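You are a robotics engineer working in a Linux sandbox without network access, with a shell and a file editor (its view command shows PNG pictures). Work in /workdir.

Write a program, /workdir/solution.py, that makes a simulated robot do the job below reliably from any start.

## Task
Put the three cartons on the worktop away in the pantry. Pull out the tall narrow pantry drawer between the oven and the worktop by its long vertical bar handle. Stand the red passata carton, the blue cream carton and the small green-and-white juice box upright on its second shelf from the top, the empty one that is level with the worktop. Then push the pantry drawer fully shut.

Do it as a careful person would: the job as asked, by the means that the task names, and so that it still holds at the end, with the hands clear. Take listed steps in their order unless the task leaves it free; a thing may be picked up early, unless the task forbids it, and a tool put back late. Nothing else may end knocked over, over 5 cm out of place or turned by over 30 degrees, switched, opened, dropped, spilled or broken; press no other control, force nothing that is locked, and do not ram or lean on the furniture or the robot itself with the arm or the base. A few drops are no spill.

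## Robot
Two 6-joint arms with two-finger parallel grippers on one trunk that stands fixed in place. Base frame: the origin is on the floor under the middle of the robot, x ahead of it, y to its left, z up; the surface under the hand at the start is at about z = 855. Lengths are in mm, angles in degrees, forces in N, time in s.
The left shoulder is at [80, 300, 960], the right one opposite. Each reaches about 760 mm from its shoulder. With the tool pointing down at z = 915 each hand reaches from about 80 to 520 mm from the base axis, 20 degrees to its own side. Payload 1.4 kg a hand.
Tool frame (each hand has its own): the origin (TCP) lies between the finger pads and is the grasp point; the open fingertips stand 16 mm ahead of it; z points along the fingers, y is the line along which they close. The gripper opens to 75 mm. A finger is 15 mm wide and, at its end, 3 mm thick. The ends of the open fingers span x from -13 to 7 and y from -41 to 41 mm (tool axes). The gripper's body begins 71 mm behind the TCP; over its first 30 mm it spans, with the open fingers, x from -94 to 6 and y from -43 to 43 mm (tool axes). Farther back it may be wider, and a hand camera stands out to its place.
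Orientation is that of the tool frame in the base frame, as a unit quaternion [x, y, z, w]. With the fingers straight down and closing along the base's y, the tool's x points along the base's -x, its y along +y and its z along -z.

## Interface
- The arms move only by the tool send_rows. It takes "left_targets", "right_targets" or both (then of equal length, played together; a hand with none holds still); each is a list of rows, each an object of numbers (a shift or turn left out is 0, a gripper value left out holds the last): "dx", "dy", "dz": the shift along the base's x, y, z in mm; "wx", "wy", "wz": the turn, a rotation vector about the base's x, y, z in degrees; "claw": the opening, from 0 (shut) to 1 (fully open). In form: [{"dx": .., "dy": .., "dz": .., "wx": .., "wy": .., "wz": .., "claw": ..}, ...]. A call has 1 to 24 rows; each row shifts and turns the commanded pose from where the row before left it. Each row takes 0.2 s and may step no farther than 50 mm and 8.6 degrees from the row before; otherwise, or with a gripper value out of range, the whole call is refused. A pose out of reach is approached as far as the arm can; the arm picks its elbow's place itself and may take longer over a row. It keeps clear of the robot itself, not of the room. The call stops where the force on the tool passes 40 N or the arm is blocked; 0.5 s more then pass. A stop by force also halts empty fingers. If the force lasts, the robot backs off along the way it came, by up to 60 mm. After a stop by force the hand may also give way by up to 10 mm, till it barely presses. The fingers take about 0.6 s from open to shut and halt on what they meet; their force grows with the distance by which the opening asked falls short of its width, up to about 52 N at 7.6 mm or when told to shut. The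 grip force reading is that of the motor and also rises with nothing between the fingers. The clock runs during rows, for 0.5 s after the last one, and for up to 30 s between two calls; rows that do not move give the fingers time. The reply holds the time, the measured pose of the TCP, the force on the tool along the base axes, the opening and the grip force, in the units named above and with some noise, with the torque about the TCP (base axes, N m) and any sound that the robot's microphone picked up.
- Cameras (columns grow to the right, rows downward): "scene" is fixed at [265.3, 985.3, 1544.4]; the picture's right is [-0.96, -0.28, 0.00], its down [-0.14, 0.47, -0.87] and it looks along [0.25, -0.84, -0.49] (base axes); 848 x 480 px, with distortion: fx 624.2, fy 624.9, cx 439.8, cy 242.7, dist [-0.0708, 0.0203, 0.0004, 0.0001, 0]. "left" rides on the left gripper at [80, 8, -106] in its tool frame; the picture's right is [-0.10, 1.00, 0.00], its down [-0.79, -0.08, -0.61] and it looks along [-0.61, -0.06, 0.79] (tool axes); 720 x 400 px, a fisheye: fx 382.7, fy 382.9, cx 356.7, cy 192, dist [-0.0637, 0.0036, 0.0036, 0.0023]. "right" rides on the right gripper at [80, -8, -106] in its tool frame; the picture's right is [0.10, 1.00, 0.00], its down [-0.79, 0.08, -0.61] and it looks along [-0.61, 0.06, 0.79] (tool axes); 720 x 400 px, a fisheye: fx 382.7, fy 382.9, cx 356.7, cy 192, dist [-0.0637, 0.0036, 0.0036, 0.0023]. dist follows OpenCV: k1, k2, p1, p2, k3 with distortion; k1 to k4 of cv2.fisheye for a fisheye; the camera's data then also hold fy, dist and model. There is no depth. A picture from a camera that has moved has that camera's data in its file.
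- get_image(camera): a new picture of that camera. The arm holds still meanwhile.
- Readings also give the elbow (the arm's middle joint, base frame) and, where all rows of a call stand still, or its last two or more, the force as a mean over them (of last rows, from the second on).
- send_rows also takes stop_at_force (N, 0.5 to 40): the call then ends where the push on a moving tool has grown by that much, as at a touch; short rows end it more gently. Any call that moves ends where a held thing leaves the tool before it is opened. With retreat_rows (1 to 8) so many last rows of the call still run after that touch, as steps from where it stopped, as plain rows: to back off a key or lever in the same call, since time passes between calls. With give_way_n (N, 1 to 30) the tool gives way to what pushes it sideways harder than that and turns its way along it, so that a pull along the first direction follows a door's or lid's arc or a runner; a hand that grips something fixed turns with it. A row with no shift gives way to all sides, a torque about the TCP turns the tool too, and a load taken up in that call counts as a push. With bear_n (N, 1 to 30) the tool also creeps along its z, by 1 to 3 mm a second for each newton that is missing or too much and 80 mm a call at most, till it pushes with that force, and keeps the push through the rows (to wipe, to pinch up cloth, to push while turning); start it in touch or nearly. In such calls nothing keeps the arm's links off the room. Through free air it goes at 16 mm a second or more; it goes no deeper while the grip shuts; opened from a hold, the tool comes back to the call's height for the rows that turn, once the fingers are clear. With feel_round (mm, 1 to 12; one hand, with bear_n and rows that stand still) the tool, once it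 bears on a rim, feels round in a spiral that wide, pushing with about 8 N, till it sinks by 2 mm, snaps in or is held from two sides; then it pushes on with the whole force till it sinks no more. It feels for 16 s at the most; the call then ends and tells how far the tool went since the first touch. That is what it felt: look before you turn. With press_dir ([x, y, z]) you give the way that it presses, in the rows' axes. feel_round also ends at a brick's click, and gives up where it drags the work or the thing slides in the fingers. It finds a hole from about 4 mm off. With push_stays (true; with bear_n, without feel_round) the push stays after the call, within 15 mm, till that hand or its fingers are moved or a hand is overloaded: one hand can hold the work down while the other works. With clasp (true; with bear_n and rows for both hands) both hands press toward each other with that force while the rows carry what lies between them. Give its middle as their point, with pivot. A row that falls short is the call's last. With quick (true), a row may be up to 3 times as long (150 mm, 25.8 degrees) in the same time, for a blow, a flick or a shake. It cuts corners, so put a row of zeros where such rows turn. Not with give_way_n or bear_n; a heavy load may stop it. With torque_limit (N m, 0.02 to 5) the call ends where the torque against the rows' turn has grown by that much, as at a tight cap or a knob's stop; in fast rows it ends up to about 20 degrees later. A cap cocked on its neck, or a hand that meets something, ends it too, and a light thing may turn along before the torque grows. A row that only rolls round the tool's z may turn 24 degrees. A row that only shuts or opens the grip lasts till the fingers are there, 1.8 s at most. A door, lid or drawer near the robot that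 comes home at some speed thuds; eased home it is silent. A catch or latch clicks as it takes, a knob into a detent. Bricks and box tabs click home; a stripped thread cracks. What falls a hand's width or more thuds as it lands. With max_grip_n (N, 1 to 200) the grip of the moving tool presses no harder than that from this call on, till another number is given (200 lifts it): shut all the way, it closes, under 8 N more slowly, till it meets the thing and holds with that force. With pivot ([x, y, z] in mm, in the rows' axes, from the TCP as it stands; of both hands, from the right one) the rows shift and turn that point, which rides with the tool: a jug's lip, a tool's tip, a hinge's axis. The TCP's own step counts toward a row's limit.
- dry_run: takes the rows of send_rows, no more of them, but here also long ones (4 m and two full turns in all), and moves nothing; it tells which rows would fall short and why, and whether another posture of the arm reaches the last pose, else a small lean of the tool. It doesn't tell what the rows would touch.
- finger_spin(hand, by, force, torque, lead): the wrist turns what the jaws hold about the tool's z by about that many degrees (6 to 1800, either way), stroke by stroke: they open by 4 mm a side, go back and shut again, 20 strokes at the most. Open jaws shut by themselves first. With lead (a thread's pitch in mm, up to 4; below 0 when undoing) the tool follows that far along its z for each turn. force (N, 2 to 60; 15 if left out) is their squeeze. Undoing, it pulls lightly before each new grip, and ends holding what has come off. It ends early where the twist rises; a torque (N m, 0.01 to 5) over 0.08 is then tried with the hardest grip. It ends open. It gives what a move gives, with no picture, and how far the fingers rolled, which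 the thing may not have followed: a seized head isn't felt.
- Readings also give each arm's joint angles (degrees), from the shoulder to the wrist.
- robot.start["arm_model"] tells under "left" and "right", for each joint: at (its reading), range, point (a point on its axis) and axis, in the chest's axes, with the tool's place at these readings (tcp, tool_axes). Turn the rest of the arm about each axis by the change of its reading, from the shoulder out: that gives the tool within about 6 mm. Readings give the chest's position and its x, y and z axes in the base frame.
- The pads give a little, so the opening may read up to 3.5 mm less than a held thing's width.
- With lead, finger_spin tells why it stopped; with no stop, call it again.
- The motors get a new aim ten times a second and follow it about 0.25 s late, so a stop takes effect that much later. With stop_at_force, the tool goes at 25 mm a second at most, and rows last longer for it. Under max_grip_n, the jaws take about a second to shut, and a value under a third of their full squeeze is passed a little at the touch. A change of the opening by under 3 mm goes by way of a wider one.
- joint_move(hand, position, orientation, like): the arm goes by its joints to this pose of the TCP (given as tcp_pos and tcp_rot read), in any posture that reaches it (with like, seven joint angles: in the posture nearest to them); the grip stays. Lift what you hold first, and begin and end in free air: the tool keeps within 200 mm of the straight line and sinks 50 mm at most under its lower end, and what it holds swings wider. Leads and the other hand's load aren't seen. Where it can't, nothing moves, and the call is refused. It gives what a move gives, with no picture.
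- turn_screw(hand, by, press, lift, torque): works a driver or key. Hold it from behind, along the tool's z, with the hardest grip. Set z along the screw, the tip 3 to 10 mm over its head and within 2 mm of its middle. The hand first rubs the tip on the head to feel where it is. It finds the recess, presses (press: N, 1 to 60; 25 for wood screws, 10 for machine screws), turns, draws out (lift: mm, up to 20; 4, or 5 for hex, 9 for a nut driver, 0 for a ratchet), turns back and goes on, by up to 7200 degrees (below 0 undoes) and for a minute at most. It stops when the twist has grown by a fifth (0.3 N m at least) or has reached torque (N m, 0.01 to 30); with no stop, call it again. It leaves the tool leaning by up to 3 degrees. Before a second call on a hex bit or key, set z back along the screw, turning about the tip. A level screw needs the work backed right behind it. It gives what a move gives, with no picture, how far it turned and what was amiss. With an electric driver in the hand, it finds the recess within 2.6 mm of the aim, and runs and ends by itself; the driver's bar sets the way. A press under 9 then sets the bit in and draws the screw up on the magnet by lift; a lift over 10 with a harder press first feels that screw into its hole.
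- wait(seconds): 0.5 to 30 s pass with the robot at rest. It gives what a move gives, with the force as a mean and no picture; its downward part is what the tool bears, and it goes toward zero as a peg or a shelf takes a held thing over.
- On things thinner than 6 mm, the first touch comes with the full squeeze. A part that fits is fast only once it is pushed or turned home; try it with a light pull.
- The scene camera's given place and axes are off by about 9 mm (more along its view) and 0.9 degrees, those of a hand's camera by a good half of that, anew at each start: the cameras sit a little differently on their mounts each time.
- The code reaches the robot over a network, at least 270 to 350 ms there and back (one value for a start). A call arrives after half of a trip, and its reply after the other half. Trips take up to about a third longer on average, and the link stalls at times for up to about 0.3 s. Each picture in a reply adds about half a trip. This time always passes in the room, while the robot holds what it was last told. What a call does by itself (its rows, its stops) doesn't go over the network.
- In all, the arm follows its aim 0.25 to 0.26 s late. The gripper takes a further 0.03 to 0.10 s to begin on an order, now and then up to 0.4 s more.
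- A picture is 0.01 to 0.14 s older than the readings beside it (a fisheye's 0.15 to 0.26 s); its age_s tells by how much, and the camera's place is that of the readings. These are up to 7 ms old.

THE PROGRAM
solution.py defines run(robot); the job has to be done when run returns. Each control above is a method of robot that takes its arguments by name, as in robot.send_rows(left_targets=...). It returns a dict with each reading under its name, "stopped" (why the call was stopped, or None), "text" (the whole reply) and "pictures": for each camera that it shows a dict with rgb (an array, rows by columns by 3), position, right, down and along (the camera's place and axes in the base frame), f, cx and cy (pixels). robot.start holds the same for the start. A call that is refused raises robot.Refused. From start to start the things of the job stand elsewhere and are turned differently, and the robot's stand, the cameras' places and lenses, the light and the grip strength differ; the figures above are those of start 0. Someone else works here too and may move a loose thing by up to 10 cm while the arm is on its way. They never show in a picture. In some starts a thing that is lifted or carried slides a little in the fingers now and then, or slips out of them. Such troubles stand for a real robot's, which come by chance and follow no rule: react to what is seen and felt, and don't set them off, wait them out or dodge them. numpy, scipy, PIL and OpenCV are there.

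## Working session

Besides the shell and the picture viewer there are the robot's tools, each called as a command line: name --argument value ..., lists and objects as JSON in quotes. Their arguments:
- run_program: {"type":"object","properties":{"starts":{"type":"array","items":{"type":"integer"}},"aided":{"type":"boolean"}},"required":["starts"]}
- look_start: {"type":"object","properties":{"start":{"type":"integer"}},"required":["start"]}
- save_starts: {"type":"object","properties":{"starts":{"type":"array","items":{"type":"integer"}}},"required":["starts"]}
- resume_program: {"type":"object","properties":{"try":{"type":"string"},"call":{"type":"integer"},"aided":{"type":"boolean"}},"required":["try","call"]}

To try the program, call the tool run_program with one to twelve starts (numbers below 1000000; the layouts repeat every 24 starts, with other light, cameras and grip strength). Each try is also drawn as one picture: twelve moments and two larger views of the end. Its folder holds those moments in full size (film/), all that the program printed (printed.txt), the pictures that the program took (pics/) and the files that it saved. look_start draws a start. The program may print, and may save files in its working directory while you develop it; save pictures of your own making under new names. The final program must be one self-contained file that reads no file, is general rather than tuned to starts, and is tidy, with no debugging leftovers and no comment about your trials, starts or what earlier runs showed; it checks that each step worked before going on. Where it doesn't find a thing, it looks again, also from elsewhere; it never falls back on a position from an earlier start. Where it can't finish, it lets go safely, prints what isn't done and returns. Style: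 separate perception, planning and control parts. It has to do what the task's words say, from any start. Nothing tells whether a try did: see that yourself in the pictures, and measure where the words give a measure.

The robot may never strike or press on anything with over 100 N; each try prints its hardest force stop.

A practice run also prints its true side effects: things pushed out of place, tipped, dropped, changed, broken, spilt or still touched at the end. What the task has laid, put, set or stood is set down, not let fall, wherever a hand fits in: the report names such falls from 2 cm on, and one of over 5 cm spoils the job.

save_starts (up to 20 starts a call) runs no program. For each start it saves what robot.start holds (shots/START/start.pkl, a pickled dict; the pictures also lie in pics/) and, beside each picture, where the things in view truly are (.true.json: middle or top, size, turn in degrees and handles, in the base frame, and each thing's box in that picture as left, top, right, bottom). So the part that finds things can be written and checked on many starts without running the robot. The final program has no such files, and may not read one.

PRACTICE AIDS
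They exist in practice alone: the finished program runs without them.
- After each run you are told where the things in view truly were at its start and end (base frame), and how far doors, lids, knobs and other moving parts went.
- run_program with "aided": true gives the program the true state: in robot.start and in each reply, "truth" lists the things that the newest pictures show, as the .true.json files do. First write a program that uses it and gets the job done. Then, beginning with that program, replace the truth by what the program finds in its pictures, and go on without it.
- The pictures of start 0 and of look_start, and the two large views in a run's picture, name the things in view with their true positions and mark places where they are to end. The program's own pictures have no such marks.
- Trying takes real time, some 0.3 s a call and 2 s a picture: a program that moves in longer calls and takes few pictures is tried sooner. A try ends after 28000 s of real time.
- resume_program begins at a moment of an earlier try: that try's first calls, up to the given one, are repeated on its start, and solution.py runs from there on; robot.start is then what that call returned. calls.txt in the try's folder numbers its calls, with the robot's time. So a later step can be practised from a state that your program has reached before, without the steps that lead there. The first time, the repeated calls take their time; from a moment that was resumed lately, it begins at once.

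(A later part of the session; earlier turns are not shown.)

```bash
cd /workdir && cat src/b_perception.py
```

```text
# ======================================================================================================
# Perception
# ======================================================================================================

DARK_LINE, ROD, BRIGHT_LINE, ANY_STEP = 2, 3, 4, 0


def reading_frame(reply, side):
    return Frame(reply[f"{side}_tcp_pos"], Rotation.from_quat(reply[f"{side}_tcp_rot"]).as_matrix())


def arm_chain(robot, side, offsets=np.zeros(6)):
    return Chain(robot @ Frame((60, 300 * SIDES[side], 960)), offsets)


class View:
    """One picture with its lens. `given` is the camera's frame as the robot tells it."""

    def __init__(self, camera, picture):
        left, _, right = np.linalg.svd(np.array([picture["right"], picture["down"], picture["along"]]).T)
        self.camera, self.given = camera, Frame(picture["position"], left @ right)
        self.focal, self.centre = np.array([picture["f"], picture["fy"]]), np.array([picture["cx"], picture["cy"]])
        self.distortion, self.fisheye = np.array(picture["dist"], float), picture["model"] == "fisheye"
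        self.rgb = np.asarray(picture["rgb"], np.float32)
        self.grey = self.rgb.mean(2)
        self.free = np.ones(self.grey.shape, np.float32)
        self.readings = {}

    def pixels(self, points):
        """Where points in the camera's frame show; far outside the picture for those that cannot."""
        k, z = self.distortion, points[..., 2]
        if self.fisheye:
            r = np.hypot(points[..., 0], points[..., 1]) + 1e-9
            angle = np.arctan2(r, z)
            xy = points[..., :2] * (angle * np.polyval([*k[::-1], 1], angle ** 2) / r)[..., None]
            unseen = angle > 1.3
        else:
            xy = points[..., :2] / np.maximum(z, 1)[..., None]
            r2 = (xy ** 2).sum(-1, keepdims=True)
            shear = k[[3, 2]]
            xy = xy * (np.polyval([k[4], k[1], k[0], 1], r2) + 2 * (xy @ shear)[..., None]) + shear * r2
            unseen = (r2[..., 0] > 3) | (z < 1)
        return np.where(unseen[..., None], -1e4, xy * self.focal + self.centre)

    def rays(self, pixels):
        matrix = np.array([[self.focal[0], 0, self.centre[0]], [0, self.focal[1], self.centre[1]], [0, 0, 1]])
        undistort = cv2.fisheye.undistortPoints if self.fisheye else cv2.undistortPoints
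        xy = undistort(np.asarray(pixels, float).reshape(-1, 1, 2), matrix, self.distortion)[:, 0]
        return unit(np.c_[xy, np.ones(len(xy))])

    def outline(self, points):
        """A mask of the pixels within the hull of these points of the camera's frame."""
        mask = np.zeros(self.grey.shape, np.uint8)
        pixels = self.pixels(points)
        pixels = pixels[pixels[:, 0] > -5e3].astype(np.int32)
        if len(pixels) > 2:
            cv2.fillConvexPoly(mask, cv2.convexHull(pixels), 1)
        return cv2.dilate(mask, np.ones((9, 9), np.uint8)).astype(bool)

    def mask_hand(self, mount, width):
        """Leave out the pixels that show the gripper itself or lie outside the lens's circle."""
        finger = np.array([(-1, -1, 16), (12, -1, 17), (-16, -1, -5), (-37, -1, -38), (-60, -1, -70),
                           (12, 18, -52), (12, 24, -68), (9, 15, -85)]) + [0, width / 2, 0]
        rows, columns = np.indices(self.grey.shape)
        hidden = np.hypot(columns - self.centre[0], rows - self.centre[1]) > 370
        for part in (finger, finger * [1, -1, 1], grid([7.6], np.linspace(-60, 60, 7), (-64, -110))):
            hidden |= self.outline(mount.into(part))
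        self.free = (~hidden).astype(np.float32)

    @cached_property
    def colours(self):
        """For each pixel, from 0 to 1, how clearly it is red, green, blue and yellow."""
        cast = np.median((self.rgb[::4, ::4] + 1) / (self.grey[::4, ::4, None] + 1), (0, 1))
        r, g, b = np.moveaxis(self.rgb / cast, -1, 0)
        leads = stack((r - np.maximum(g, b) - 3) / (r + 8), (g - np.maximum(r, b) - 2) / (g + 8),
                      (b - np.maximum(r, g) - 3) / (b + 8), (np.minimum(r, g) - b - 3) / (np.maximum(r, g) + 8))
        return np.clip((leads - (0.25, 0.03, 0.1, 0.3)) / (0.2, 0.13, 0.16, 0.17), 0, 1).astype(np.float32)


def sample(image, pixels):
    """The image's values at these pixels, 0 outside."""
    flat = pixels.reshape(-1, pixels.shape[-2], 2).astype(np.float32)
    parts = [cv2.remap(image, flat[i:i + 30000], None, cv2.INTER_LINEAR) for i in range(0, len(flat), 30000)]
    return np.concatenate(parts).reshape(pixels.shape[:-1] + image.shape[2:])


def free_path(eye, directions, blocks):
    """How far each ray goes before it enters one of the blocks."""
    reach = np.full(len(directions), 1e4)
    for row in blocks:
        R = spin(2, row[6])
        half, start = row[3:6] + 0.85 * row[7] - 2, (eye - row[:3]) @ R
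        inverse = 1 / (R.T @ directions.T + 1e-9)
        middle, span = -np.atleast_2d(start).T * inverse, half[:, None] * np.abs(inverse)
        enter, leave = (middle - span).max(0), (middle + span).min(0)
        reach = np.where((enter > 0) & (enter < leave), np.minimum(reach, enter), reach)
    return reach


# ---- straight edges: where the kitchen, the cameras and the hands are

def kitchen_edges(opening, eye):
    """Rows (one end, other end, darker side or 0, sort, whether it moves with the drawer) as seen from eye."""
    rows = []

    def edge(u, v, z, look, moves=False, faces=()):
        ends = np.array([np.broadcast_to(span, 2) for span in (u, v, z)], float).T + [opening * moves, 0, 0]
        if not faces or any(np.dot(eye - ends[0], face) > 0 for face in faces):
            rows.append([*ends.ravel(), *((0, 0, 0, look) if np.isscalar(look) else (*look, 1)), moves])

    front, side, top = PANTRY_FRONT, PANTRY_SIDE, 1468.8
    edge(0, 0, (240, 1390), ROD, True)
    edge(front, -768.6, (875, 1444), (0, 1, 0))
    edge(front, (-768, -146), 875.1, (0, 0, 1))
    edge(-48.5, -230.8, (973, 1260), (0, 1, 0))
    edge(-48.5, (-669, -231), 972.5, (0, 0, -1))
    edge(front, -773, (143, 875), DARK_LINE)
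    edge(front, (-750, -150), 746, DARK_LINE)
    edge(-48.2, (-1050, side), top, (1, 0, -1))
    edge((-631, -50), side, top, (0, 1, -1))
    edge(-631.6, side, (860, top), (1, 0, 0))
    edge((-631, -100), 172, WORKTOP, (0, -1, 1))
    edge(WORKTOP_FRONT, (172, 1400), WORKTOP, (1, 0, -1))
    edge(WORKTOP_FRONT, (196, 1400), 826.3, (1, 0, 1))
    edge(WALL, (172, 1400), WORKTOP, DARK_LINE)
    edge(-104.3, 196, (143, 800), (0, -1, 0))
    for z in (384, 677):
        edge(-104.3, (196, 1080), z, DARK_LINE)
    if eye[1] < 150:
        edge(front, side, (880, 1440), (-1, -1, 0))
    if opening < 40:
        edge(front, 145.3, (143, 1444), (0, 1, 0), True)
        edge(front, (-145, 145), 1443.8, (0, 0, 1), True)
        edge(front, -145.9, (875, 1444), (0, -1, 0))
        edge(front, -147.7, (143, 875), DARK_LINE)
        edge(front, (-1050, -150), 143, (0, 0, -1))
        return np.array(rows)
    edge(front, 147, (200, 1440), ANY_STEP, True, [(1, 0, 0), (0, 1, 0)])
    edge(-66, 147, (200, 1440), ANY_STEP, True, [(-1, 0, 0), (0, 1, 0)])
    edge(-66, -147, (200, 1440), ANY_STEP, True, [(-1, 0, 0), (0, -1, 0)])
    edge(front, 147.4, (200, 1440), ANY_STEP, False, [(1, 0, 0), (0, -1, 0)])
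    for sign in (1, -1):
        for z, up in ((562, 1), (839.6, -1), (SHELF, 1), (1119, -1), (1130, 1)):
            edge((-45, opening - 85), 128 * sign, z, ANY_STEP, False, [(0, sign, 0), (0, 0, up)])
        for z in (RAIL_HEIGHT, RAIL_HEIGHT + 280):
            edge((-45, opening - 85), RAIL_SIDE * sign, z, BRIGHT_LINE)
    return np.array(rows)


def finger_edges(side):
    """The outline of the open fingers as their own camera sees it, in the tool frame."""
    rows, half = [], FULL_GRIP / 2
    for sign in (1, -1):
        inner = [(x, sign * (half - 1.1), z) for x, z in ((-1.2, 12), (-15.7, -5), (-26.4, -22), (-36.9, -38))]
        outer = [(11.9, sign * (half + y), z) for y, z in ((-1.6, 14), (4.4, -18.4), (18.3, -51.8))]
        for line, dark in ((inner, sign), (outer, -sign)):
            rows += [[*a, *b, 0, dark, 0, 1, 0] for a, b in zip(line, line[1:])]
    sign = SIDES[side]
    rows.append([7.6, 6 * sign, -64, 7.6, 26 * sign, -64, 0, 0, -1, 1, 0])
    rows.append([7.7, -2 * sign, -74, 7.7, -22 * sign, -74, 0, 0, -1, 1, 0])
    return np.array(rows)


class EdgeMarks:
    """Points every few pixels along the visible parts of a model's edges."""

    def __init__(self, view, frame, edges, blocks=()):
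        points = np.linspace(edges[:, :3], edges[:, 3:6], 240, axis=1)[:, 3:-3]
        pixels = view.pixels(frame.into(points))
        run = np.minimum(np.linalg.norm(np.diff(pixels, axis=1, prepend=pixels[:, :1]), axis=2), 50).cumsum(1)
        chosen = (np.diff(run // 9, axis=1, prepend=0) > 0) & (sample(view.free, pixels) > 0.99)
        to_eye = points[chosen] - frame.p
        chosen[chosen] = free_path(frame.p, unit(to_eye), blocks) > np.linalg.norm(to_eye, axis=1) - 10
        edges = edges[np.nonzero(chosen)[0]]
        self.view, self.points, self.pixels, self.moves = view, points[chosen], pixels[chosen], edges[:, 10:]
        direction = unit(edges[:, 3:6] - edges[:, :3])
        self.along = unit(view.pixels(frame.into(self.points + direction)) - self.pixels)
        self.across = self.along[:, ::-1] * [-1, 1]
        self.sort = np.where(edges[:, 9] == 1, np.sign(self.offsets(frame, edges[:, 6:9])), edges[:, 9])
        rim = unit(np.cross(direction, self.points - frame.p)) * BAR_RADIUS
        self.half_width = np.abs(self.offsets(frame, rim)) * (self.sort == ROD)

    def offsets(self, frame, shift=0.0):
        """How far the marks move across their edges with the camera at this frame."""
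        return ((self.view.pixels(frame.into(self.points + shift)) - self.pixels) * self.across).sum(1)

    def peaks(self, reach):
        """For each mark, in half pixels from -reach to reach, where the picture has an edge of its sort."""
        pad = int(self.half_width.max()) + 3
        steps = np.arange(-reach - pad, reach + pad + 1.0)
        at = self.pixels[:, None] + steps[:, None] * self.across[:, None]
        rows = [sample(self.view.grey, at + k * self.along[:, None]) for k in (-3, -1.5, 0, 1.5, 3)]
        grey = np.mean(rows, 0)
        slope, curve = gaussian_filter1d(grey, 0.9, order=1), 1.5 * gaussian_filter1d(grey, 1.1, order=2)
        askew = gaussian_filter1d(np.abs(rows[4] + rows[3] - rows[1] - rows[0]) / 9, 1)
        sort = self.sort[:, None]
        strength = np.select([np.abs(sort) == 1, sort == DARK_LINE, sort == BRIGHT_LINE],
                             [-sort * slope, curve, -curve], np.abs(slope))
        strength = np.maximum(strength - 0.7 * askew, 0) / (gaussian_filter1d(grey, 3) + 25)
        strength *= gaussian_filter1d(sample(self.view.free, at), 1) > 0.99
        for i in np.flatnonzero(self.sort == ROD):
            flanks = [np.interp(steps + sign * self.half_width[i], steps, strength[i]) for sign in (1, -1)]
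            strength[i] = np.sqrt(flanks[0] * flanks[1])
        a, b, c = strength[:, :-2], strength[:, 1:-1], strength[:, 2:]
        mark, step = np.nonzero((b > a) & (b >= c) & (b > 0.008) & (np.abs(steps[1:-1]) < reach - 1))
        a, b, c = a[mark, step], b[mark, step], c[mark, step]
        where = 2 * (steps[step + 1] + 0.5 * (a - c) / (a - 2 * b + c) + reach)
        weight, low = b * b / (b * b + 0.03 ** 2), where.astype(int)
        table = np.zeros((len(self.pixels), 4 * reach + 2))
        np.add.at(table, (mark, low), weight * (1 - where + low))
        np.add.at(table, (mark, low + 1), weight * (where - low))
        return table


def align(peaks, slopes, start, tries, noise):
    """Find the standard normal x that best lays marks, moved by slopes @ (x - start), on their peaks.
    Returns x, its information matrix, a score and each mark's support."""
    reach = peaks.shape[1] // 4
    places, marks, size = np.arange(peaks.shape[1]) / 2 - reach, np.arange(len(peaks)), len(start)

    def blurred(table, width):
        return gaussian_filter1d(table, 2 * width, mode="constant") * 2 * width * np.sqrt(2 * np.pi)

    def lookup(table, xs):
        return table[marks, np.clip(np.round(2 * ((xs - start) @ slopes.T + reach)).astype(int), 0, len(places) - 1)]

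    def scores(table, xs):
        return (np.log1p(np.minimum(lookup(table, xs), 1) / 0.3) - 0.35).sum(1) - (xs ** 2).sum(1)

    xs, widths = start[None], [1.5, 1.0]
    if tries:
        xs = np.vstack([xs, np.random.default_rng(0).normal(size=(tries, size))])
        xs = xs[np.argsort(-scores(blurred(peaks, max(2, reach / 10)), xs))[:30]]
        widths = [w for w in (6, 4, 3, 2) if w <= max(2, reach / 8)] + widths
    for width in widths:
        mass, moment = blurred(peaks, width), blurred(peaks * places, width)
        for _ in range(4):
            support = lookup(mass, xs)
            target = lookup(moment, xs) / (support + 1e-6) + slopes @ start
            weight = support / (support + 0.3) / noise ** 2
            information = (slopes.T * weight[:, None]) @ slopes + np.eye(size)
            xs = np.linalg.solve(information, ((weight * target) @ slopes)[..., None])[..., 0]
    score = scores(mass, xs)
    best = np.argmax(score)
    return xs[best], information[best], score[best], support[best]


def fit_mount(side, mount, views):
    """Correct a hand camera's frame in the tool frame by the fingers that it sees."""
    spread, x = np.array([3, 3, 6, 0.3, 0.3, 0.3]), np.zeros(6)
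    whole = copy.copy(views[0])
    whole.free = np.ones_like(whole.free)
    for tries in (3000, 0):
        marks = EdgeMarks(whole, mount.nudged(x * spread), finger_edges(side))
        slopes = np.transpose([marks.offsets(mount.nudged((x + 0.1 * step) * spread)) * 10 for step in np.eye(6)])
        peaks = 0
        for view in views:
            whole.grey = view.grey
            peaks = peaks + marks.peaks(40) / len(views)
        x = align(peaks, slopes, x, tries, 1.0)[0]
    return mount.nudged(x * spread)


def offset_covariance():
    """Joints stand off their readings by a few degrees, in ways that mostly cancel at the fingertips."""
    chain, spread = Chain(), np.diag(np.array([1.2, 2.5, 2.5, 3.0, 2.5, 2.5]) ** 2)
    middle = np.array([0, 27, 93, 60, 0, 0])
    slopes = (chain.tool(middle + np.eye(6)).p - chain.tool(middle).p).T
    return np.linalg.inv(np.linalg.inv(spread) + slopes.T @ slopes / 14 ** 2)


class Layout:
    """A Gaussian estimate of where the robot stands in the kitchen, how the scene camera and the joints
    differ from what is told of them, and how far the pantry is open."""
    PARTS = {"robot": slice(0, 3), "scene": slice(3, 9), "left": slice(9, 15), "right": slice(15, 21),
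             "opening": slice(21, 22)}

    def __init__(self, stand, mounts):
        self.mean, self.mounts, self.score = np.r_[stand, np.zeros(19)], mounts, 0.0
        self.cov = block_diag(np.diag(np.array([20, 20, 1.5, 5, 5, 10, 0.6, 0.6, 0.6]) ** 2),
                              offset_covariance(), offset_covariance(), 0.25)
< truncated lines 282-311 >
...f.cov[:-1, :-1], spread ** 2))

    def screens(self, view):
        """What may hide something from this camera, apart from loose things."""
        blocks = fixed_blocks() + pantry_blocks(max(self.opening, 0.0)) + trunk_blocks(self.robot)
        for side, readings in view.readings.items():
            if side != view.camera:
                blocks += self.chain(side).blocks(readings)
        return blocks

    def fitted(self, view, things=()):
        """The estimate improved by the kitchen's edges in the picture, and the share of them that was found."""
        if view.camera != "scene":
            self = self.loosened(view.camera, (0.15, 0.2, 0.25, 0.25, 0.25, 0.25))
        root, x, layout = np.linalg.cholesky(self.cov), np.zeros(len(self.mean)), self
        for tries in (3000, 0):
            frame = layout.frame(view)
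            marks = EdgeMarks(view, frame, kitchen_edges(layout.opening, frame.p), layout.screens(view) + list(things))
            if len(marks.points) < 15:
                return self, 0.0
            probes = [layout.changed(mean=layout.mean + 0.02 * step) for step in root.T]
            slopes = np.transpose([50 * marks.offsets(probe.frame(view), marks.moves * [probe.opening - layout.opening, 0, 0])
                                   for probe in probes])
            reach = int(np.clip(3 * np.percentile(np.linalg.norm(slopes, axis=1), 80), 10, 64)) if tries else 8
            x, information, score, support = align(marks.peaks(reach), slopes, x, tries, 2.5)
            layout = self.changed(mean=self.mean + root @ x, cov=root @ np.linalg.solve(information, root.T),
                                  score=self.score + score)
        found = np.mean(support > 0.2)
        return (layout if found > 0.3 else self), found

    def calibrated(self, views):
        """Fit all pictures. Each gets a turn to go first, so that one false match cannot mislead the rest."""
        results = []
        for first in range(len(views)):
            layout = self
            for view in views[first:] + views[:first]:
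                layout = layout.fitted(view)[0]
            results.append(layout)
        return max(results, key=lambda layout: layout.score)


def kitchen_yaws(view):
    """Ways in which the robot may face, from the directions of level lines in the picture."""
    lines = cv2.createLineSegmentDetector().detect(view.grey.astype(np.uint8))[0][:, 0]
    ends = [view.rays(lines[:, i:i + 2]) @ view.given.R.T for i in (0, 2)]
    normal = unit(np.cross(*ends))
    length = np.linalg.norm(lines[:, :2] - lines[:, 2:], axis=1)
    level = (np.abs(normal[:, 2]) > 0.15) & (np.abs(normal[:, 2]) < 0.97) & (length > 20)
    angles = np.degrees(np.arctan2(normal[level, 1], normal[level, 0])) % 90
    votes = gaussian_filter1d(np.histogram(angles, 180, (0, 90), weights=length[level])[0], 2, mode="wrap")
    tops = np.flatnonzero((votes > np.roll(votes, 1)) & (votes >= np.roll(votes, -1)))
    tops = tops[np.argsort(-votes[tops])[:3]] / 2 + 0.25
    return [yaw for top in tops for yaw in -top - np.arange(0, 360, 90) if -215 < yaw < -55]


def find_kitchen(view, mounts):
    """Layouts that fit the scene picture, the best first."""
    grey = np.log(cv2.GaussianBlur(view.grey, (0, 0), 1) + 25)
    dx, dy = cv2.Sobel(grey, -1, 1, 0) / 8, cv2.Sobel(grey, -1, 0, 1) / 8
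    strength, facing = np.minimum(np.hypot(dx, dy) / 0.04, 1), np.degrees(np.arctan2(dy, dx))
    maps = []
    for angle in np.arange(0, 360, 15):
        lines = cv2.blur(strength * (np.abs(wrap(facing - angle)) < 15), (3, 3))
        maps.append(cv2.GaussianBlur(cv2.dilate(lines, np.ones((11, 11), np.uint8)), (0, 0), 3))
    maps, guesses = np.array(maps), []
    for yaw in kitchen_yaws(view):
        stands = grid(np.arange(100, 900, 14), np.arange(-300, 1000, 14), [0], [yaw])
        camera = upright(stands) @ view.given
        edges = kitchen_edges(0, np.array([500, 500, 1500]))
        points = np.linspace(edges[:, :3], edges[:, 3:6], 14, axis=1)[:, 1:-1].reshape(-1, 3)
        edges = np.repeat(edges, 12, 0)
        pixels = view.pixels(camera.into(points))
        along = view.pixels(camera.into(points + (edges[:, 3:6] - edges[:, :3]) / 13)) - pixels
        darker = view.pixels(camera.into(points + edges[:, 6:9])) - pixels
        flip = along[..., 0] * darker[..., 1] > along[..., 1] * darker[..., 0]
        bins = np.round(np.degrees(np.arctan2(along[..., 1], along[..., 0])) / 15 + 6 + 12 * flip).astype(int) % 24
        inside = ((pixels > 0) & (pixels < np.array(grey.shape[::-1]) - 1)).all(-1)
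        column, row = np.moveaxis(pixels * inside[..., None], -1, 0).astype(int)
        weight = inside * np.minimum(np.linalg.norm(along, axis=-1), 40)
        score = ((maps[bins, row, column] - 0.15) * weight).sum(1)
        for _ in range(5):
            best = np.argmax(score)
            guesses.append((score[best], stands[best, [0, 1, 3]]))
            score[np.linalg.norm(stands - stands[best], axis=1) < 45] = -np.inf
    guesses.sort(key=lambda guess: -guess[0])
    layouts = [Layout(stand, mounts).fitted(view)[0] for _, stand in guesses[:12]]
    return sorted(layouts, key=lambda layout: -layout.score)


# ---- coloured patches: where the cartons are

RED, GREEN, BLUE, YELLOW = np.eye(4)
# The colours of the body and the lid, and the prints on the long faces as (half width, low, high, colour).
LOOKS = {CUP: (RED, RED, []),
         PASSATA: (RED, RED, [(32, 70, 85, 0.5 * RED + 0.2 * YELLOW), (18, 98, 106, 0.7 * RED)]),
         CREAM: (BLUE, BLUE, [(23, 84, 109, 0.05 * BLUE), (16, 55, 76, 0.55 * BLUE), (15, 12, 43, 0.7 * RED)]),
         JUICE: (0.85 * GREEN, YELLOW, [(19, 70, 93, 0.1 * GREEN), (16, 52, 60, 0.5 * GREEN), (12, 8, 32, 0.6 * RED)])}


@cache
def colour_patches(kind, size):
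    """Rows (centre, normal, area, colour) that tile the coloured parts of a thing's surface."""
    rows, (body, lid, prints) = [], LOOKS[kind]
    half_x, half_y, height = kind.half_x, kind.half_y, kind.height

    def cells(low, high):
        borders = np.linspace(low, high, int(np.ceil((high - low) / size)) + 1)
        return (borders[1:] + borders[:-1]) / 2, borders[1] - borders[0]

    def cone(low, high, radius_low, radius):
        (arcs, arc), (zs, rise), (xs, dx) = cells(0, 2 * np.pi * radius), cells(low, high), cells(-radius, radius)
        for angle, z in grid(arcs / radius, zs):
            r, out = np.interp(z, (low, high), (radius_low, radius)), np.array([np.cos(angle), np.sin(angle)])
            rows.append([*(r * out), z, *out, 0, arc * rise * r / radius, *lid])
        rows.extend([x, y, high, 0, 0, 1, dx * dx, *lid] for x, y in grid(xs, xs) if np.hypot(x, y) < radius)

    if kind is CUP:
        cone(0, height, 27, half_x)
        return np.array(rows)
    cone(height + 5, height + LID_HEIGHT, LID_RADIUS, LID_RADIUS)
    (xs, dx), (ys, dy), (zs, dz) = cells(-half_x, half_x), cells(-half_y, half_y), cells(0, height)
    band, rise = cells(height - 13, height)
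    rows.extend([x, y, height, 0, 0, 1, dx * dy, *(0.8 * body + 0.15 * lid)]
                for x, y in grid(xs, ys) if np.hypot(x, y) > 18)
    for sign in (1, -1):
        for x, z in grid(xs, zs):
            colour = next((ink for half, low, high, ink in prints if abs(x) < half and low < z < high), body)
            rows.append([x, sign * half_y, z, 0, sign, 0, dx * dz, *colour])
        end = [(y, z, dy * rise, body) for y, z in grid(ys, band)]
        end += [(y, height - 17, dy * 8, body) for y in ys if abs(y) < half_y * 0.4]
        end += [(y, z, 2 * dz, 0.5 * body) for y, z in grid((1 - half_y, half_y - 1), zs[zs < height - 13])]
        rows.extend([sign * half_x, y, z, sign, 0, 0, area, *colour] for y, z, area, colour in end)
    return np.array(rows)


def corners(kind):
    body = grid((-kind.half_x, kind.half_x), (-kind.half_y, kind.half_y), (0, kind.height))
    lid = grid((-LID_RADIUS, LID_RADIUS), (-LID_RADIUS, LID_RADIUS), [kind.height + LID_HEIGHT])
    return body if kind is CUP else np.r_[body, lid]


@dataclass
class Sighting:
    """A fit of a thing: its place and spread, the pixels it explains, the share of its colour that was found
    where it should be, and the share of it that was not hidden."""
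    place: np.ndarray
    spread: np.ndarray
    pixels: float
    match: float
    shown: float

    @property
    def usable(self):
        return self.match > 0.35 and self.shown > 0.3 and self.pixels > 60

    @property
    def sure(self):
        return self.match > 0.6 and self.shown > 0.6 and self.pixels > 120


class Finder:
    """Lays models of things on the colours of one picture."""

    def __init__(self, view, frame, screens):
        self.view, self.frame = view, frame
        height, width = view.grey.shape
        pixels = grid(np.arange(0, height, 4) + 1.5, np.arange(0, width, 4) + 1.5)[:, ::-1]
        depth = free_path(frame.p, view.rays(pixels) @ frame.R.T, screens).reshape(height // 4, width // 4)
        self.depth = cv2.resize(depth.astype(np.float32), (width, height), interpolation=cv2.INTER_NEAREST) * view.free

    def without(self, kind, frame):
        """A finder that leaves out the pixels of a thing at this frame."""
        finder = copy.copy(self)
        finder.depth = self.depth * ~self.view.outline(self.frame.into(frame.out(corners(kind))))
        return finder

    def compare(self, kind, frames, colours, size):
        """For each frame: the pixels explained, those in sight that could be, and those if nothing were hidden."""
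        patches = colour_patches(kind, size)
        local = self.frame.inverse() @ frames
        points, own = local.out(patches[:, :3]), patches[:, 7:]
        distance = np.linalg.norm(points, axis=-1)
        facing = np.maximum(-(points * (patches[:, 3:6] @ np.swapaxes(local.R, -1, -2))).sum(-1), 0)
        area = patches[:, 6] * facing / distance ** 3 * self.view.focal.prod()
        pixels = self.view.pixels(points)
        shown = area * (sample(self.depth, pixels) > distance - 25)
        full = (own ** 2).sum(1)
        agreement = 2 * np.einsum("...pc,pc->...p", sample(colours, pixels), own) - full
        return (shown * agreement).sum(-1), shown @ full, area @ full

    def refine(self, kind, frames_of, guess, spread, prior=lambda x: 0.0):
        """Search round a guess for the parameters x at which the thing at frames_of(x) fits best."""
        rng = np.random.default_rng(0)
        scale = self.view.focal[0] / np.linalg.norm(frames_of(guess).p + [0, 0, 60] - self.frame.p)
        size = 4 if scale > 1.2 else 6
        colours = cv2.GaussianBlur(self.view.colours, (0, 0), max(0.6, 0.35 * size * scale))
        mean, cov = guess, np.diag(np.square(spread))
        whole = max(self.compare(kind, frames_of(guess[None]), colours, size)[2][0], 1.0)
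        for _ in range(9):
            xs = np.vstack([mean, rng.multivariate_normal(mean, cov, 110)])
            score = 100 * self.compare(kind, frames_of(xs), colours, size)[0] / whole - prior(xs)
            best = xs[np.argsort(-score)[:16]]
            cov = 0.75 * (best - mean).T @ (best - mean) / len(best) + 0.25 * cov
            mean = best[:8].mean(0)
        found, shown, whole = np.ravel(self.compare(kind, frames_of(mean[None]), colours, size))
        return Sighting(mean, np.sqrt(np.diag(cov)), found, found / (shown + 1), shown / (whole + 1))

    def standing(self, kind, guess, spread):
        """Fit a thing that stands near the guessed place."""
        def prior(places):
            return (((places - guess) / (2 * spread)) ** 2).sum(1) + ((places[:, 2] - guess[2]) / 3) ** 2

        sighting = self.refine(kind, upright, guess, spread, prior)
        distance = np.linalg.norm(sighting.place[:3] - self.frame.p)
        blur = distance / self.view.focal[0] / max(sighting.shown, 0.1)
        sighting.spread = np.hypot(sighting.spread, np.array([3, 3, 3, 4]) * blur + 1.5)
        sighting.place[2] = guess[2]
        return sighting

    def search(self, kind, spots):
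        """The best fit of a thing that stands on any of the spots (u, v, z), or None."""
        colour = (self.view.colours @ LOOKS[kind][0]).astype(np.float32) * (self.depth > 0)
        spine = grid([0], [0], np.arange(15, kind.height + 10, 12))
        near = sample(cv2.dilate(colour, np.ones((7, 7), np.uint8)), self.view.pixels(self.frame.into(spots[:, None] + spine)))
        spots = spots[(near > 0.5).any(1)]
        if not len(spots):
            return None
        yaws = [0] if kind is CUP else np.arange(0, 180, 22.5)
        places = np.c_[np.repeat(spots, len(yaws), 0), np.tile(yaws, len(spots))]
        score = self.compare(kind, upright(places), cv2.GaussianBlur(self.view.colours, (0, 0), 2), 12)[0]
        sightings = []
        while len(sightings) < 4 and score.max() > max([0] + [0.3 * seen.pixels for seen in sightings]):
            guess = places[np.argmax(score)]
            sightings.append(self.standing(kind, guess, np.array([8, 8, 2, 12])))
            score[(np.linalg.norm(places[:, :2] - guess[:2], axis=1) < 25)
                  & (np.abs(wrap(places[:, 3] - guess[3], 180)) < 30)] = -np.inf
        return max((seen for seen in sightings if seen.usable), key=lambda seen: seen.pixels, default=None)


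WORKTOP_SPOTS = grid(np.arange(WALL + 20, WORKTOP_FRONT, 12), np.arange(185, 960, 12), [WORKTOP])


def find_things(finder, kinds, known):
    """Sightings of these things on the worktop. Red shows on the cup, the passata and the others' prints,
    so the blue and the green carton go first, and then the red thing that explains more."""
    sightings = {}
    for group in ([CREAM], [JUICE], [PASSATA, CUP], [PASSATA, CUP]):
        rest = finder
        for kind, place in known.items():
            if kind not in group and (kind in (CREAM, JUICE) or kind not in kinds) and kind not in sightings:
                rest = rest.without(kind, upright(place))
        for kind, seen in sightings.items():
            rest = rest.without(kind, upright(seen.place))
        found = {kind: rest.search(kind, WORKTOP_SPOTS) for kind in group if kind in kinds and kind not in sightings}
        found = {kind: seen for kind, seen in found.items() if seen}
        if found:
            kind = max(found, key=lambda kind: found[kind].pixels)
            sightings[kind] = found[kind]
    return sightings


def merged(old, new):
    """What is known of a thing's place after a new sighting. A sure one far from the old means it was moved."""
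    if old is None:
        return new
    change = new.place - old.place
    change[3] = wrap(change[3], 180)
    loose = np.hypot(old.spread, 2)
    both = np.hypot(loose, new.spread)
    if np.linalg.norm(change[:2]) > 2 * both[:2].max():
        return new if new.sure else old
    gain = loose ** 2 / both ** 2
    if abs(change[3]) > 2 * both[3]:
        gain[3] = np.round(gain[3])
    return replace(new, place=old.place + gain * change, spread=loose * new.spread / both)
```

```bash
cd /workdir && sed -n 275,315p src/b_perception.py; cat src/c_planning.py
```

```text
    PARTS = {"robot": slice(0, 3), "scene": slice(3, 9), "left": slice(9, 15), "right": slice(15, 21),
             "opening": slice(21, 22)}

    def __init__(self, stand, mounts):
        self.mean, self.mounts, self.score = np.r_[stand, np.zeros(19)], mounts, 0.0
        self.cov = block_diag(np.diag(np.array([20, 20, 1.5, 5, 5, 10, 0.6, 0.6, 0.6]) ** 2),
                              offset_covariance(), offset_covariance(), 0.25)

    @property
    def robot(self):
        return upright(np.insert(self.mean[:3], 2, 0))

    @property
    def opening(self):
        return self.mean[-1]

    def chain(self, side):
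        return arm_chain(self.robot, side, self.mean[self.PARTS[side]])

    def frame(self, view):
        """Where the picture was taken from."""
        if view.camera == "scene":
            return (self.robot @ view.given).nudged(self.mean[self.PARTS["scene"]])
        return self.chain(view.camera).tool(view.readings[view.camera]) @ self.mounts[view.camera]

    def changed(self, **values):
        layout = copy.copy(self)
        vars(layout).update(values)
        return layout

    def loosened(self, part, spread):
        extra = np.zeros(len(self.mean))
        extra[self.PARTS[part]] = np.square(spread)
        return self.changed(cov=self.cov + np.diag(extra))

    def opened(self, opening, spread):
        return self.changed(mean=np.r_[self.mean[:-1], opening], cov=block_diag(self.cov[:-1, :-1], spread ** 2))

    def screens(self, view):
        """What may hide something from this camera, apart from loose things."""
        blocks = fixed_blocks() + pantry_blocks(max(self.opening, 0.0)) + trunk_blocks(self.robot)
# ======================================================================================================
# Planning
# ======================================================================================================

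METRIC = np.array([1, 1, 1, 3.5, 3.5])
LEAST_GAP, LEAST_SLACK = 4.0, 1.0
CARRY_LIFT, BAR_GRIP, BAR_DEPTH, BAR_STANDOFF = 35.0, 46.0, 5.0, 65.0
SOLID_BLOCKS = len(fixed_blocks() + pantry_blocks(0))
OVER_WORKTOP = block((WALL, WORKTOP_FRONT), (172, 1000), (WORKTOP, WORKTOP + 135))
SKEWS = (0, -5, 5, -10, 10, -16, 16, -22, 22)
RELAY_COST, LID_COST = 10.0, 12.0


def gap_cost(gap):
    return np.where(gap < LEAST_GAP, np.inf, 12 * np.exp((LEAST_GAP - np.maximum(gap, 0)) / 7))


def slack_cost(slack):
    return np.where(slack < LEAST_SLACK, np.inf, 5 * np.exp((LEAST_SLACK - np.maximum(slack, 0)) / 6))


def backed_off(pose, distance):
    """The pose, drawn back along its fingers."""
    shift = -tool_frame(pose).R[..., 2] * distance
    return pose + np.concatenate([shift, np.zeros(shift.shape[:-1] + (2,))], -1)


@dataclass(frozen=True)
class Hold:
    """How a carton sits in the fingers: they head `twist` off its x with this pitch,
    and the TCP is `height` over its foot and `back` short of its middle."""
    kind: Kind
    twist: float
    pitch: float
    height: float
    back: float

    @property
    def by_lid(self):
        return self.height > self.kind.height

    @property
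    def depth(self):
        return LID_RADIUS if self.by_lid else self.kind.half_y if self.twist else self.kind.half_x

    @property
    def width(self):
        return 2 * (LID_RADIUS if self.by_lid else self.kind.half_x if self.twist else self.kind.half_y)

    def pose(self, u, v, z, heading, tilt=0):
        """The hand's pose with the carton's foot at (u, v, z) and its top leaning toward the hand by `tilt`."""
        R = spin(2, heading) @ spin(1, -np.asarray(tilt))
        tcp = stack(u, v, z) + R @ np.array([-self.back, 0, self.height])
        return stack(*np.moveaxis(tcp, -1, 0), heading, self.pitch - tilt)

    def place(self, pose):
        """Where the carton is with the hand at this pose."""
        foot = (tool_frame(pose) @ self.carton()).p
        return stack(*np.moveaxis(foot, -1, 0), pose[..., 3] - self.twist)

    def carton(self):
        """The carton's frame in the tool frame."""
        return tool_frame(self.pose(0, 0, 0, self.twist)).inverse()

    def load(self):
        spheres = carton_spheres(self.kind)
        return np.c_[self.carton().out(spheres[:, :3]), spheres[:, 3]]

    @cached_property
    def spheres(self):
        return np.concatenate([hand_spheres(self.width), self.load()])

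    @cached_property
    def standoff(self):
        """How far the hand must draw back to be clear of the carton."""
        distances = np.arange(40, 160, 10.0)
        fingers = hand_spheres(0)
        tools = tool_frame(backed_off(self.pose(0, 0, 0, np.full(len(distances), self.twist)),
                                      distances[:, None]))
        gap = gaps(tools.out(fingers[:, :3]), fingers[:, 3], thing_blocks(self.kind, np.zeros(4))).min(1)
        return distances[np.argmax(gap > 22)]

    @cached_property
    def cost(self):
        """Low where the grip is near the centre of mass and the palm is clear of the carton."""
        load = self.load()
        palm = (load[:, 2] - load[:, 3]).min() + 64
        if self.by_lid:
            return LID_COST + self.back / 2
        sway = abs(self.back) / 6 + max(0.0, self.kind.height * 0.52 - self.height) / 6
        return float(gap_cost(palm + 3)) + sway + max(0.0, self.height - self.kind.height + 32) / 6


@cache
def holds_of(kind):
    """Holds on the body, and on the lid for a carton that offers no two faces."""
    holds = [Hold(kind, twist, pitch, kind.height - below, back * (kind.half_y if twist else kind.half_x))
             for twist, pitch, below, back in itertools.product(
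                 (0, 90), (8, 15, 21, 26, 32, 42, 56, 72, 88), (66, 57, 47, 36, 25), (0, 0.25, 0.5))]
    holds += [Hold(kind, twist, pitch, kind.height + 10 + min(pitch, 35) / 5, back)
              for twist, (pitch, back) in itertools.product(
                  range(0, 180, 15), ((-4, 7), (0, 4), (10, 0), (25, 0), (45, 0)))]
    return [hold for hold in holds if hold.width < FULL_GRIP - 15 and hold.cost < 8 + LID_COST * hold.by_lid]


@dataclass
class Move:
    """A planned part of the job: poses to go through in straight lines, and what that costs."""
    cost: float = np.inf
    side: str = None
    hold: Hold = None
    poses: np.ndarray = None


def cheapest(moves):
    return min(moves, key=lambda move: move.cost, default=Move())


class Space:
    """What one arm can do among a set of obstacles."""

    def __init__(self, side, chain, blocks):
        self.side, self.chain, self.blocks = side, chain, blocks

    def gap(self, readings, spheres):
        """The least distance from the obstacles, and of the hand from its own upper arm."""
        *links, tool = self.chain.links(readings)
        arm = np.concatenate([link.out(part[:, :3]) for link, part in zip(links, LINK_SPHERES)], -2)
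        hand = tool.out(spheres[:, :3])
        own = block((0, 0), (0, 0), (-30, UPPER_ARM[2]), 42)
        return np.min([gaps(arm, np.concatenate(LINK_SPHERES)[:, 3], self.blocks).min(-1),
                       gaps(hand, spheres[:, 3], self.blocks).min(-1),
                       gaps(links[0].into(hand), spheres[:, 3], [own]).min(-1)], 0)

    def margins(self, poses, spheres):
        readings = self.chain.readings(tool_frame(poses))
        return self.gap(readings, spheres), self.chain.slack(readings)

    def costs(self, stages, cost=0.0, keep=None):
        """The cost of candidates that each pass through all stages (poses, spheres on the tool).
        With `keep`, only so many of the best are followed from one stage to the next."""
        readings = [self.chain.readings(tool_frame(poses)) for poses, _ in stages]
        cost = cost + 2 * slack_cost(np.min([self.chain.slack(q) for q in readings], 0))
        for q, (_, spheres) in zip(readings, stages):
            alive = np.flatnonzero(np.isfinite(cost))
            if not len(alive):
                break
            cost[alive] += gap_cost(self.gap(q[alive], spheres))
            if keep:
                cost[np.argsort(cost)[keep:]] = np.inf
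        return cost

    def around(self, turn, radius, z, swing, pitch):
        """Poses given by their direction and distance from the arm's base."""
        turn = turn + self.chain.ahead
        u, v = self.chain.base.p[:2]
        return stack(u + radius * np.cos(np.radians(turn)), v + radius * np.sin(np.radians(turn)),
                     z, turn + swing, pitch)

    def route(self, start, goal, spheres, level=False):
        """Poses that lead clear of everything from start to goal; `level` keeps a load from tipping."""
        rng = np.random.default_rng(0)
        ends = np.array([start, goal])
        end_gaps, end_slacks = self.margins(ends, spheres)

        def usable(poses, margin):
            gap, slack = self.margins(poses, spheres)
            away = np.linalg.norm((poses[:, None] - ends) * METRIC, axis=2)
            return ((gap > np.minimum(margin, (end_gaps - 3 + away * 0.15).min(1)))
                    & (slack > np.minimum(3, (end_slacks - 1.5 + away * 0.02).min(1))))

        def passable(a, b, margin):
            poses = np.linspace(a, b, int(np.linalg.norm((b - a) * METRIC) / 12) + 2)
            steps = np.diff(self.chain.readings(tool_frame(poses)), axis=0)
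            return np.abs(steps).max() < 12 and usable(poses, margin).all()

        for margin, count in ((30, 600), (20, 1500), (12, 3000), (6, 6000)):
            if passable(start, goal, margin):
                return ends[1:]
            line = start + (goal - start) * rng.choice([0, 1, *np.linspace(0, 1, 9)], (count, 1))
            spread = rng.choice([25, 60, 130, 220], (count, 1)) / METRIC * [1, 1, 0.6, 0.8, 0.5 * (not level)]
            nodes = line + rng.normal(size=(count, 5)) * spread
            nodes = nodes[nodes[:, 2] > ends[:, 2].min() - 5]
            nodes = np.concatenate([ends, nodes[usable(nodes, margin + 3)][:700]])
            path = shortest_path(nodes, lambda a, b: passable(a, b, margin))
            if path is not None:
                return path
        raise Trouble(f"no free way for the {self.side} arm")


def shortest_path(nodes, passable):
    """A short way from the first node to the second. Links are only tested once a way needs them."""
    lengths = np.linalg.norm((nodes[:, None] - nodes) * METRIC, axis=2)
    weights = np.where(lengths <= np.sort(lengths, 1)[:, :20][:, -1:], lengths ** 1.2 + 20, 0)
    weights = np.maximum(weights, weights.T)
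    tested = {}
    while len(tested) < 500:
        before = dijkstra(weights, indices=0, return_predecessors=True)[1]
        if before[1] < 0:
            return None
        way = [1]
        while way[0]:
            way.insert(0, before[way[0]])
        for i, j in zip(way, way[1:]):
            if (i, j) not in tested:
                tested[i, j] = passable(nodes[i], nodes[j])
            if not tested[i, j]:
                weights[i, j] = weights[j, i] = 0
        if all(tested[link] for link in zip(way, way[1:])):
            short = []
            while len(way) > 1:
                skip = next(k for k in range(len(way) - 1, 0, -1) if k == 1 or passable(nodes[way[0]], nodes[way[k]]))
                way = way[skip:]
                short.append(way[0])
            return nodes[short]
    return None


class Planner:
    """Plans for the world as it is known at one moment."""

    def __init__(self, layout, places):
        self.robot, self.opening, self.places = layout.robot, max(layout.opening, 0.0), places
        self.chains, self.mounts = {side: layout.chain(side) for side in SIDES}, layout.mounts
        self.shelf_moves = {}

    def space(self, side, without=None, opening=None, extra=()):
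        opening = self.opening if opening is None else opening
        blocks = fixed_blocks() + pantry_blocks(opening) + keep_out_blocks(opening) + trunk_blocks(self.robot)
        if without != "bar":
            blocks.append(block((opening, opening), (0, 0), (231, 1418), BAR_RADIUS))
        for kind, place in self.places.items():
            if kind != without:
                blocks += thing_blocks(kind, place + [(opening - self.opening) * on_shelf(place), 0, 0, 0])
        return Space(side, self.chains[side], blocks + list(extra))

    def park(self, side):
        """A folded pose, turned aside from the work and from wherever the drawer may go."""
        space = self.space(side, extra=[block((0, TRAVEL + 20), (-150, 150), (0, 1450))])
        turns = np.arange(0, 110, 10)
        poses = space.around(turns * SIDES[side], 300, 1120, 0, 40)
        gap, slack = space.margins(poses, hand_spheres(FULL_GRIP))
        return poses[np.argmin(np.abs(turns - 70) / 10 - gap + slack_cost(slack))]

    def viewpoint(self, space, lens, targets, near, earlier=(), distance=450):
        """A pose well clear of everything, not far from `near`, whose camera sees many of the targets from
        about this distance and is turned otherwise than at the earlier poses."""
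        rng = np.random.default_rng(len(earlier))
        poses = space.around(*rng.uniform((-100, 180, 900, -55, 5), (100, 680, 1230, 55, 85), (9000, 5)).T)
        cameras = tool_frame(poses) @ self.mounts[space.side]
        local = cameras.into(targets)
        ranges = np.linalg.norm(local, axis=-1)
        shown = sample(cv2.blur(lens.free, (41, 41), borderType=cv2.BORDER_CONSTANT), lens.pixels(local))
        shown = shown * np.exp(-np.log(ranges / distance) ** 2)
        cost = np.linalg.norm((poses - near) * METRIC, axis=1) / 150
        for pose in earlier:
            cost += 6 * np.exp(-np.linalg.norm((poses - pose) * METRIC, axis=1) / 150)
        slack = space.chain.slack(space.chain.readings(tool_frame(poses)))
        best = np.argsort(cost + slack_cost(slack - 4) - 20 * shown.mean(1))[:600]
        gap, slack = space.margins(poses[best], hand_spheres(FULL_GRIP))
        eyes = np.repeat(cameras.p[best], len(targets), 0)
        paths = free_path(eyes, unit(np.tile(targets, (len(best), 1)) - eyes), space.blocks[:SOLID_BLOCKS])
        shown = shown[best] * (paths.reshape(len(best), -1) > ranges[best] - 15)
        cost = cost[best] + slack_cost(slack - 4) + gap_cost(gap - 26) - 20 * shown.mean(1)
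        if not np.isfinite(cost).any():
            raise Trouble(f"no free viewpoint for the {space.side} hand")
        return poses[best[np.argmin(cost)]]

    # ---- the drawer

    def stroke(self, side, openings, whole):
        """Poses that hold the bar at each opening, with a pose clear of the bar at either end.
        Unless `whole`, the stroke may stop short where going on would be awkward."""
        chain, fingers = self.chains[side], hand_spheres(BAR_GRIP)
        grips = grid((940, 1010, 1080), (0, 12), np.arange(100, 261, 5))
        headings = chain.unwound(grips[:, 2])
        change = np.abs(headings[:, None] - headings)
        turning = np.where((grips[:, None, :2] == grips[:, :2]).all(2) & (change < 6), change / 15, np.inf)
        best, ways, total = Move(), None, None
        for step, opening in enumerate(openings):
            if step and not whole and not self.drawer_fits(opening):
                break
            space = self.space(side, "bar", opening)
            poses = backed_off(stack(opening, 0, grips[:, 0], headings, grips[:, 1]), -BAR_DEPTH)
            clear = backed_off(poses, BAR_STANDOFF)
            holding = space.costs([(poses, fingers)]) / 4 + np.abs(grips[:, 2] - 180) / 300
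            leaving = space.costs([(clear, fingers)]) + 2 * holding
            if step == 0:
                ways, total = np.stack([clear, poses], 1), leaving + np.abs(grips[:, 0] - 1010) / 70
            else:
                before = np.argmin(total + turning, 1)
                ways = np.concatenate([ways[before], poses[:, None]], 1)
                total = (total + turning).min(1) + holding
            i = np.argmin(total + leaving)
            if step == len(openings) - 1 or not whole:
                cost = total[i] + leaving[i] + (openings[-1] - opening) * 0.3
                best = cheapest([best, Move(cost, side, None, np.r_[ways[i], clear[i:i + 1]])])
        return best

    def drawer_fits(self, opening):
        """Whether the drawer, pulled out so far, stays clear of the robot's trunk."""
        front = beads([(-58, -140, 835), (-58, 140, 835), (-58, 0, 835), (0, 0, 835), (0, 0, 960)], 8, 15)
        return gaps(front[:, :3] + [opening, 0, 0], front[:, 3], trunk_blocks(self.robot)).min() > 12

    def pull(self, sides=SIDES):
        openings = np.linspace(self.opening, TRAVEL - 15, 35)
        return cheapest(self.stroke(side, openings, False) for side in sides)

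    def push(self, sides=SIDES):
        openings = np.linspace(self.opening, 0, int(self.opening / 12.5) + 2)
        return cheapest(self.stroke(side, openings, True) for side in sides)

    # ---- the cartons

    def grasps(self, space, hold, places, skews):
        """For each place, the cost and the poses (clear, grasp, lifted) of the best way to take this hold."""
        options = grid((0, 180), [skew for skew in skews if abs(skew) < 6 or not hold.by_lid])
        u, v, z, yaw = places.T[:, :, None]
        heading = space.chain.unwound(yaw + hold.twist + options.sum(1))
        grasp = hold.pose(u, v, z, heading).reshape(-1, 5)
        clear, lifted = backed_off(grasp, hold.standoff), grasp + [0, 0, CARRY_LIFT, 0, 0]
        skew = np.radians(np.abs(options[:, 1]))
        spare = FULL_GRIP / 2 - hold.width / 2 * np.cos(skew) - hold.depth * np.sin(skew)
        cost = np.tile(gap_cost(spare + 2) - gap_cost(spare.max() + 2) + np.degrees(skew) / 6, len(places))
        fingers = hand_spheres(FULL_GRIP)
        cost = space.costs([(grasp, fingers), (clear, fingers), (lifted, hold.spheres)], cost)
        cost = cost.reshape(len(places), -1)
        best = np.arange(len(places)) * len(options) + cost.argmin(1)
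        return cost.min(1), np.stack([clear, grasp, lifted], 1)[best]

    def picks(self, kind, sides=SIDES):
        """Ways to take the carton from where it stands, the best first."""
        moves = []
        for side in sides:
            space = self.space(side, kind)
            for hold in holds_of(kind):
                cost, poses = self.grasps(space, hold, self.places[kind][None], SKEWS)
                if np.isfinite(cost[0]):
                    moves.append(Move(cost[0] + hold.cost, side, hold, poses[0]))
        return sorted(moves, key=lambda move: move.cost)

    def shelve(self, side, hold):
        """Poses (outside, over the rail, inside, low, down, clear) that stand the held carton on the shelf.
        It may go in foot first, which keeps the hand from under the shelf above."""
        if hold.by_lid or hold.pitch > 50:
            return Move()
        key = (side, hold.kind, hold.width, hold.pitch, hold.height, hold.back)
        if key not in self.shelf_moves:
            self.shelf_moves[key] = self.search_shelf(side, hold)
        return replace(self.shelf_moves[key], hold=hold)

    def search_shelf(self, side, hold):
        space = self.space(side, hold.kind)
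        u, inset, heading, style = grid(np.arange(0, self.opening - 95, 15), (9, 18, 32, 60),
                                        np.arange(-150, -29, 10), (0, 1, 2)).T
        lift, tilt = np.array([(70, 0), (78, 12), (86, 24)])[style.astype(int)].T
        reach = np.abs(np.sin(np.radians(heading))) * hold.depth + np.abs(np.cos(np.radians(heading))) * hold.width / 2
        v = RAIL_SIDE - 4 - reach - inset
        outside, over, inside = (hold.pose(u, at, SHELF + lift, heading, tilt)
                                 for at in (RAIL_SIDE + reach + 35, RAIL_SIDE, v))
        low, down = hold.pose(u, v, SHELF + 22, heading), hold.pose(u, v, SHELF, heading)
        clear = backed_off(down, hold.standoff)
        fingers = hand_spheres(release_width(hold))
        stages = [(down, fingers), (low, hold.spheres), (inside, hold.spheres), (over, hold.spheres),
                  ((inside + low) / 2, hold.spheres), (outside, hold.spheres), (clear, fingers)]
        cost = space.costs(stages, self.crowding(hold, u) + tilt / 12, keep=240)
        i = np.argmin(cost)
        return Move(cost[i], side, hold, np.array([outside[i], over[i], inside[i], low[i], down[i], clear[i]]))

    def crowding(self, hold, u):
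        """The cost of leaving too little of the shelf to the cartons still to come."""
        shelved = [place[0] for place in self.places.values() if on_shelf(place)]
        ends = np.sort(stack(-60, *shelved, u, self.opening - 45), 1)
        stretches, to_come = np.diff(ends, axis=1), len(CARTONS) - 1 - len(shelved)
        if not to_come:
            return np.zeros(len(u))
        spacing = -np.sort(-np.concatenate([stretches / (n + 2) for n in range(to_come)], 1), 1)[:, to_come - 1]
        return 10 * np.exp((82 - spacing) / 10)

    def direct(self, picks):
        """The best of these picks for going straight on to the shelf."""
        best = Move()
        for pick in picks:
            if pick.cost < best.cost:
                total = pick.cost + self.shelve(pick.side, pick.hold).cost
                best = cheapest([best, replace(pick, cost=total)])
        return best

    def onward(self, kind):
        """Places on the worktop, with the cost of bringing the carton from each of them to the shelf."""
        u, v, yaw = grid((0, 12, 30, 60, 110, 170), np.arange(240, 720, 40), np.arange(0, 180, 15)).T
        reach = np.abs(np.cos(np.radians(yaw))) * kind.half_x + np.abs(np.sin(np.radians(yaw))) * kind.half_y
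        places = stack(WORKTOP_FRONT - 8 - reach - u, v, WORKTOP, yaw)
        total = np.full(len(places), np.inf)
        for side in SIDES:
            space = self.space(side, kind)
            rated = [(hold.cost + self.shelve(side, hold).cost, hold) for hold in holds_of(kind) if hold.pitch < 40]
            rated.sort(key=lambda pair: pair[0])
            for cost, hold in rated:
                if cost < total.min() + 3:
                    total = np.minimum(total, cost + self.grasps(space, hold, places, (0,))[0])
        total += 3 * np.exp(-u / 10)
        best = np.argsort(total)[:150]
        best = best[np.isfinite(total[best])]
        return places[best], total[best]

    def set_aside(self, side, hold, onward):
        """Poses (lifted, down, clear) that stand the held carton where it can be taken anew."""
        places, costs = onward
        if not len(places):
            return Move()
        cost, poses = self.grasps(self.space(side, hold.kind), hold, places, (0,))
        i = np.argmin(cost + costs)
        return Move(cost[i] + costs[i], side, hold, poses[i, ::-1])

    def relayed(self, picks, onward):
        """The best of these picks for setting the carton down somewhere better."""
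        best = Move()
        for pick in picks[:40]:
            total = pick.cost + self.set_aside(pick.side, pick.hold, onward).cost + RELAY_COST
            best = cheapest([best, replace(pick, cost=total)])
        return best


def on_shelf(place):
    return abs(place[1]) < RAIL_SIDE


def release_width(hold):
    return min(FULL_GRIP, hold.width + 24)
```

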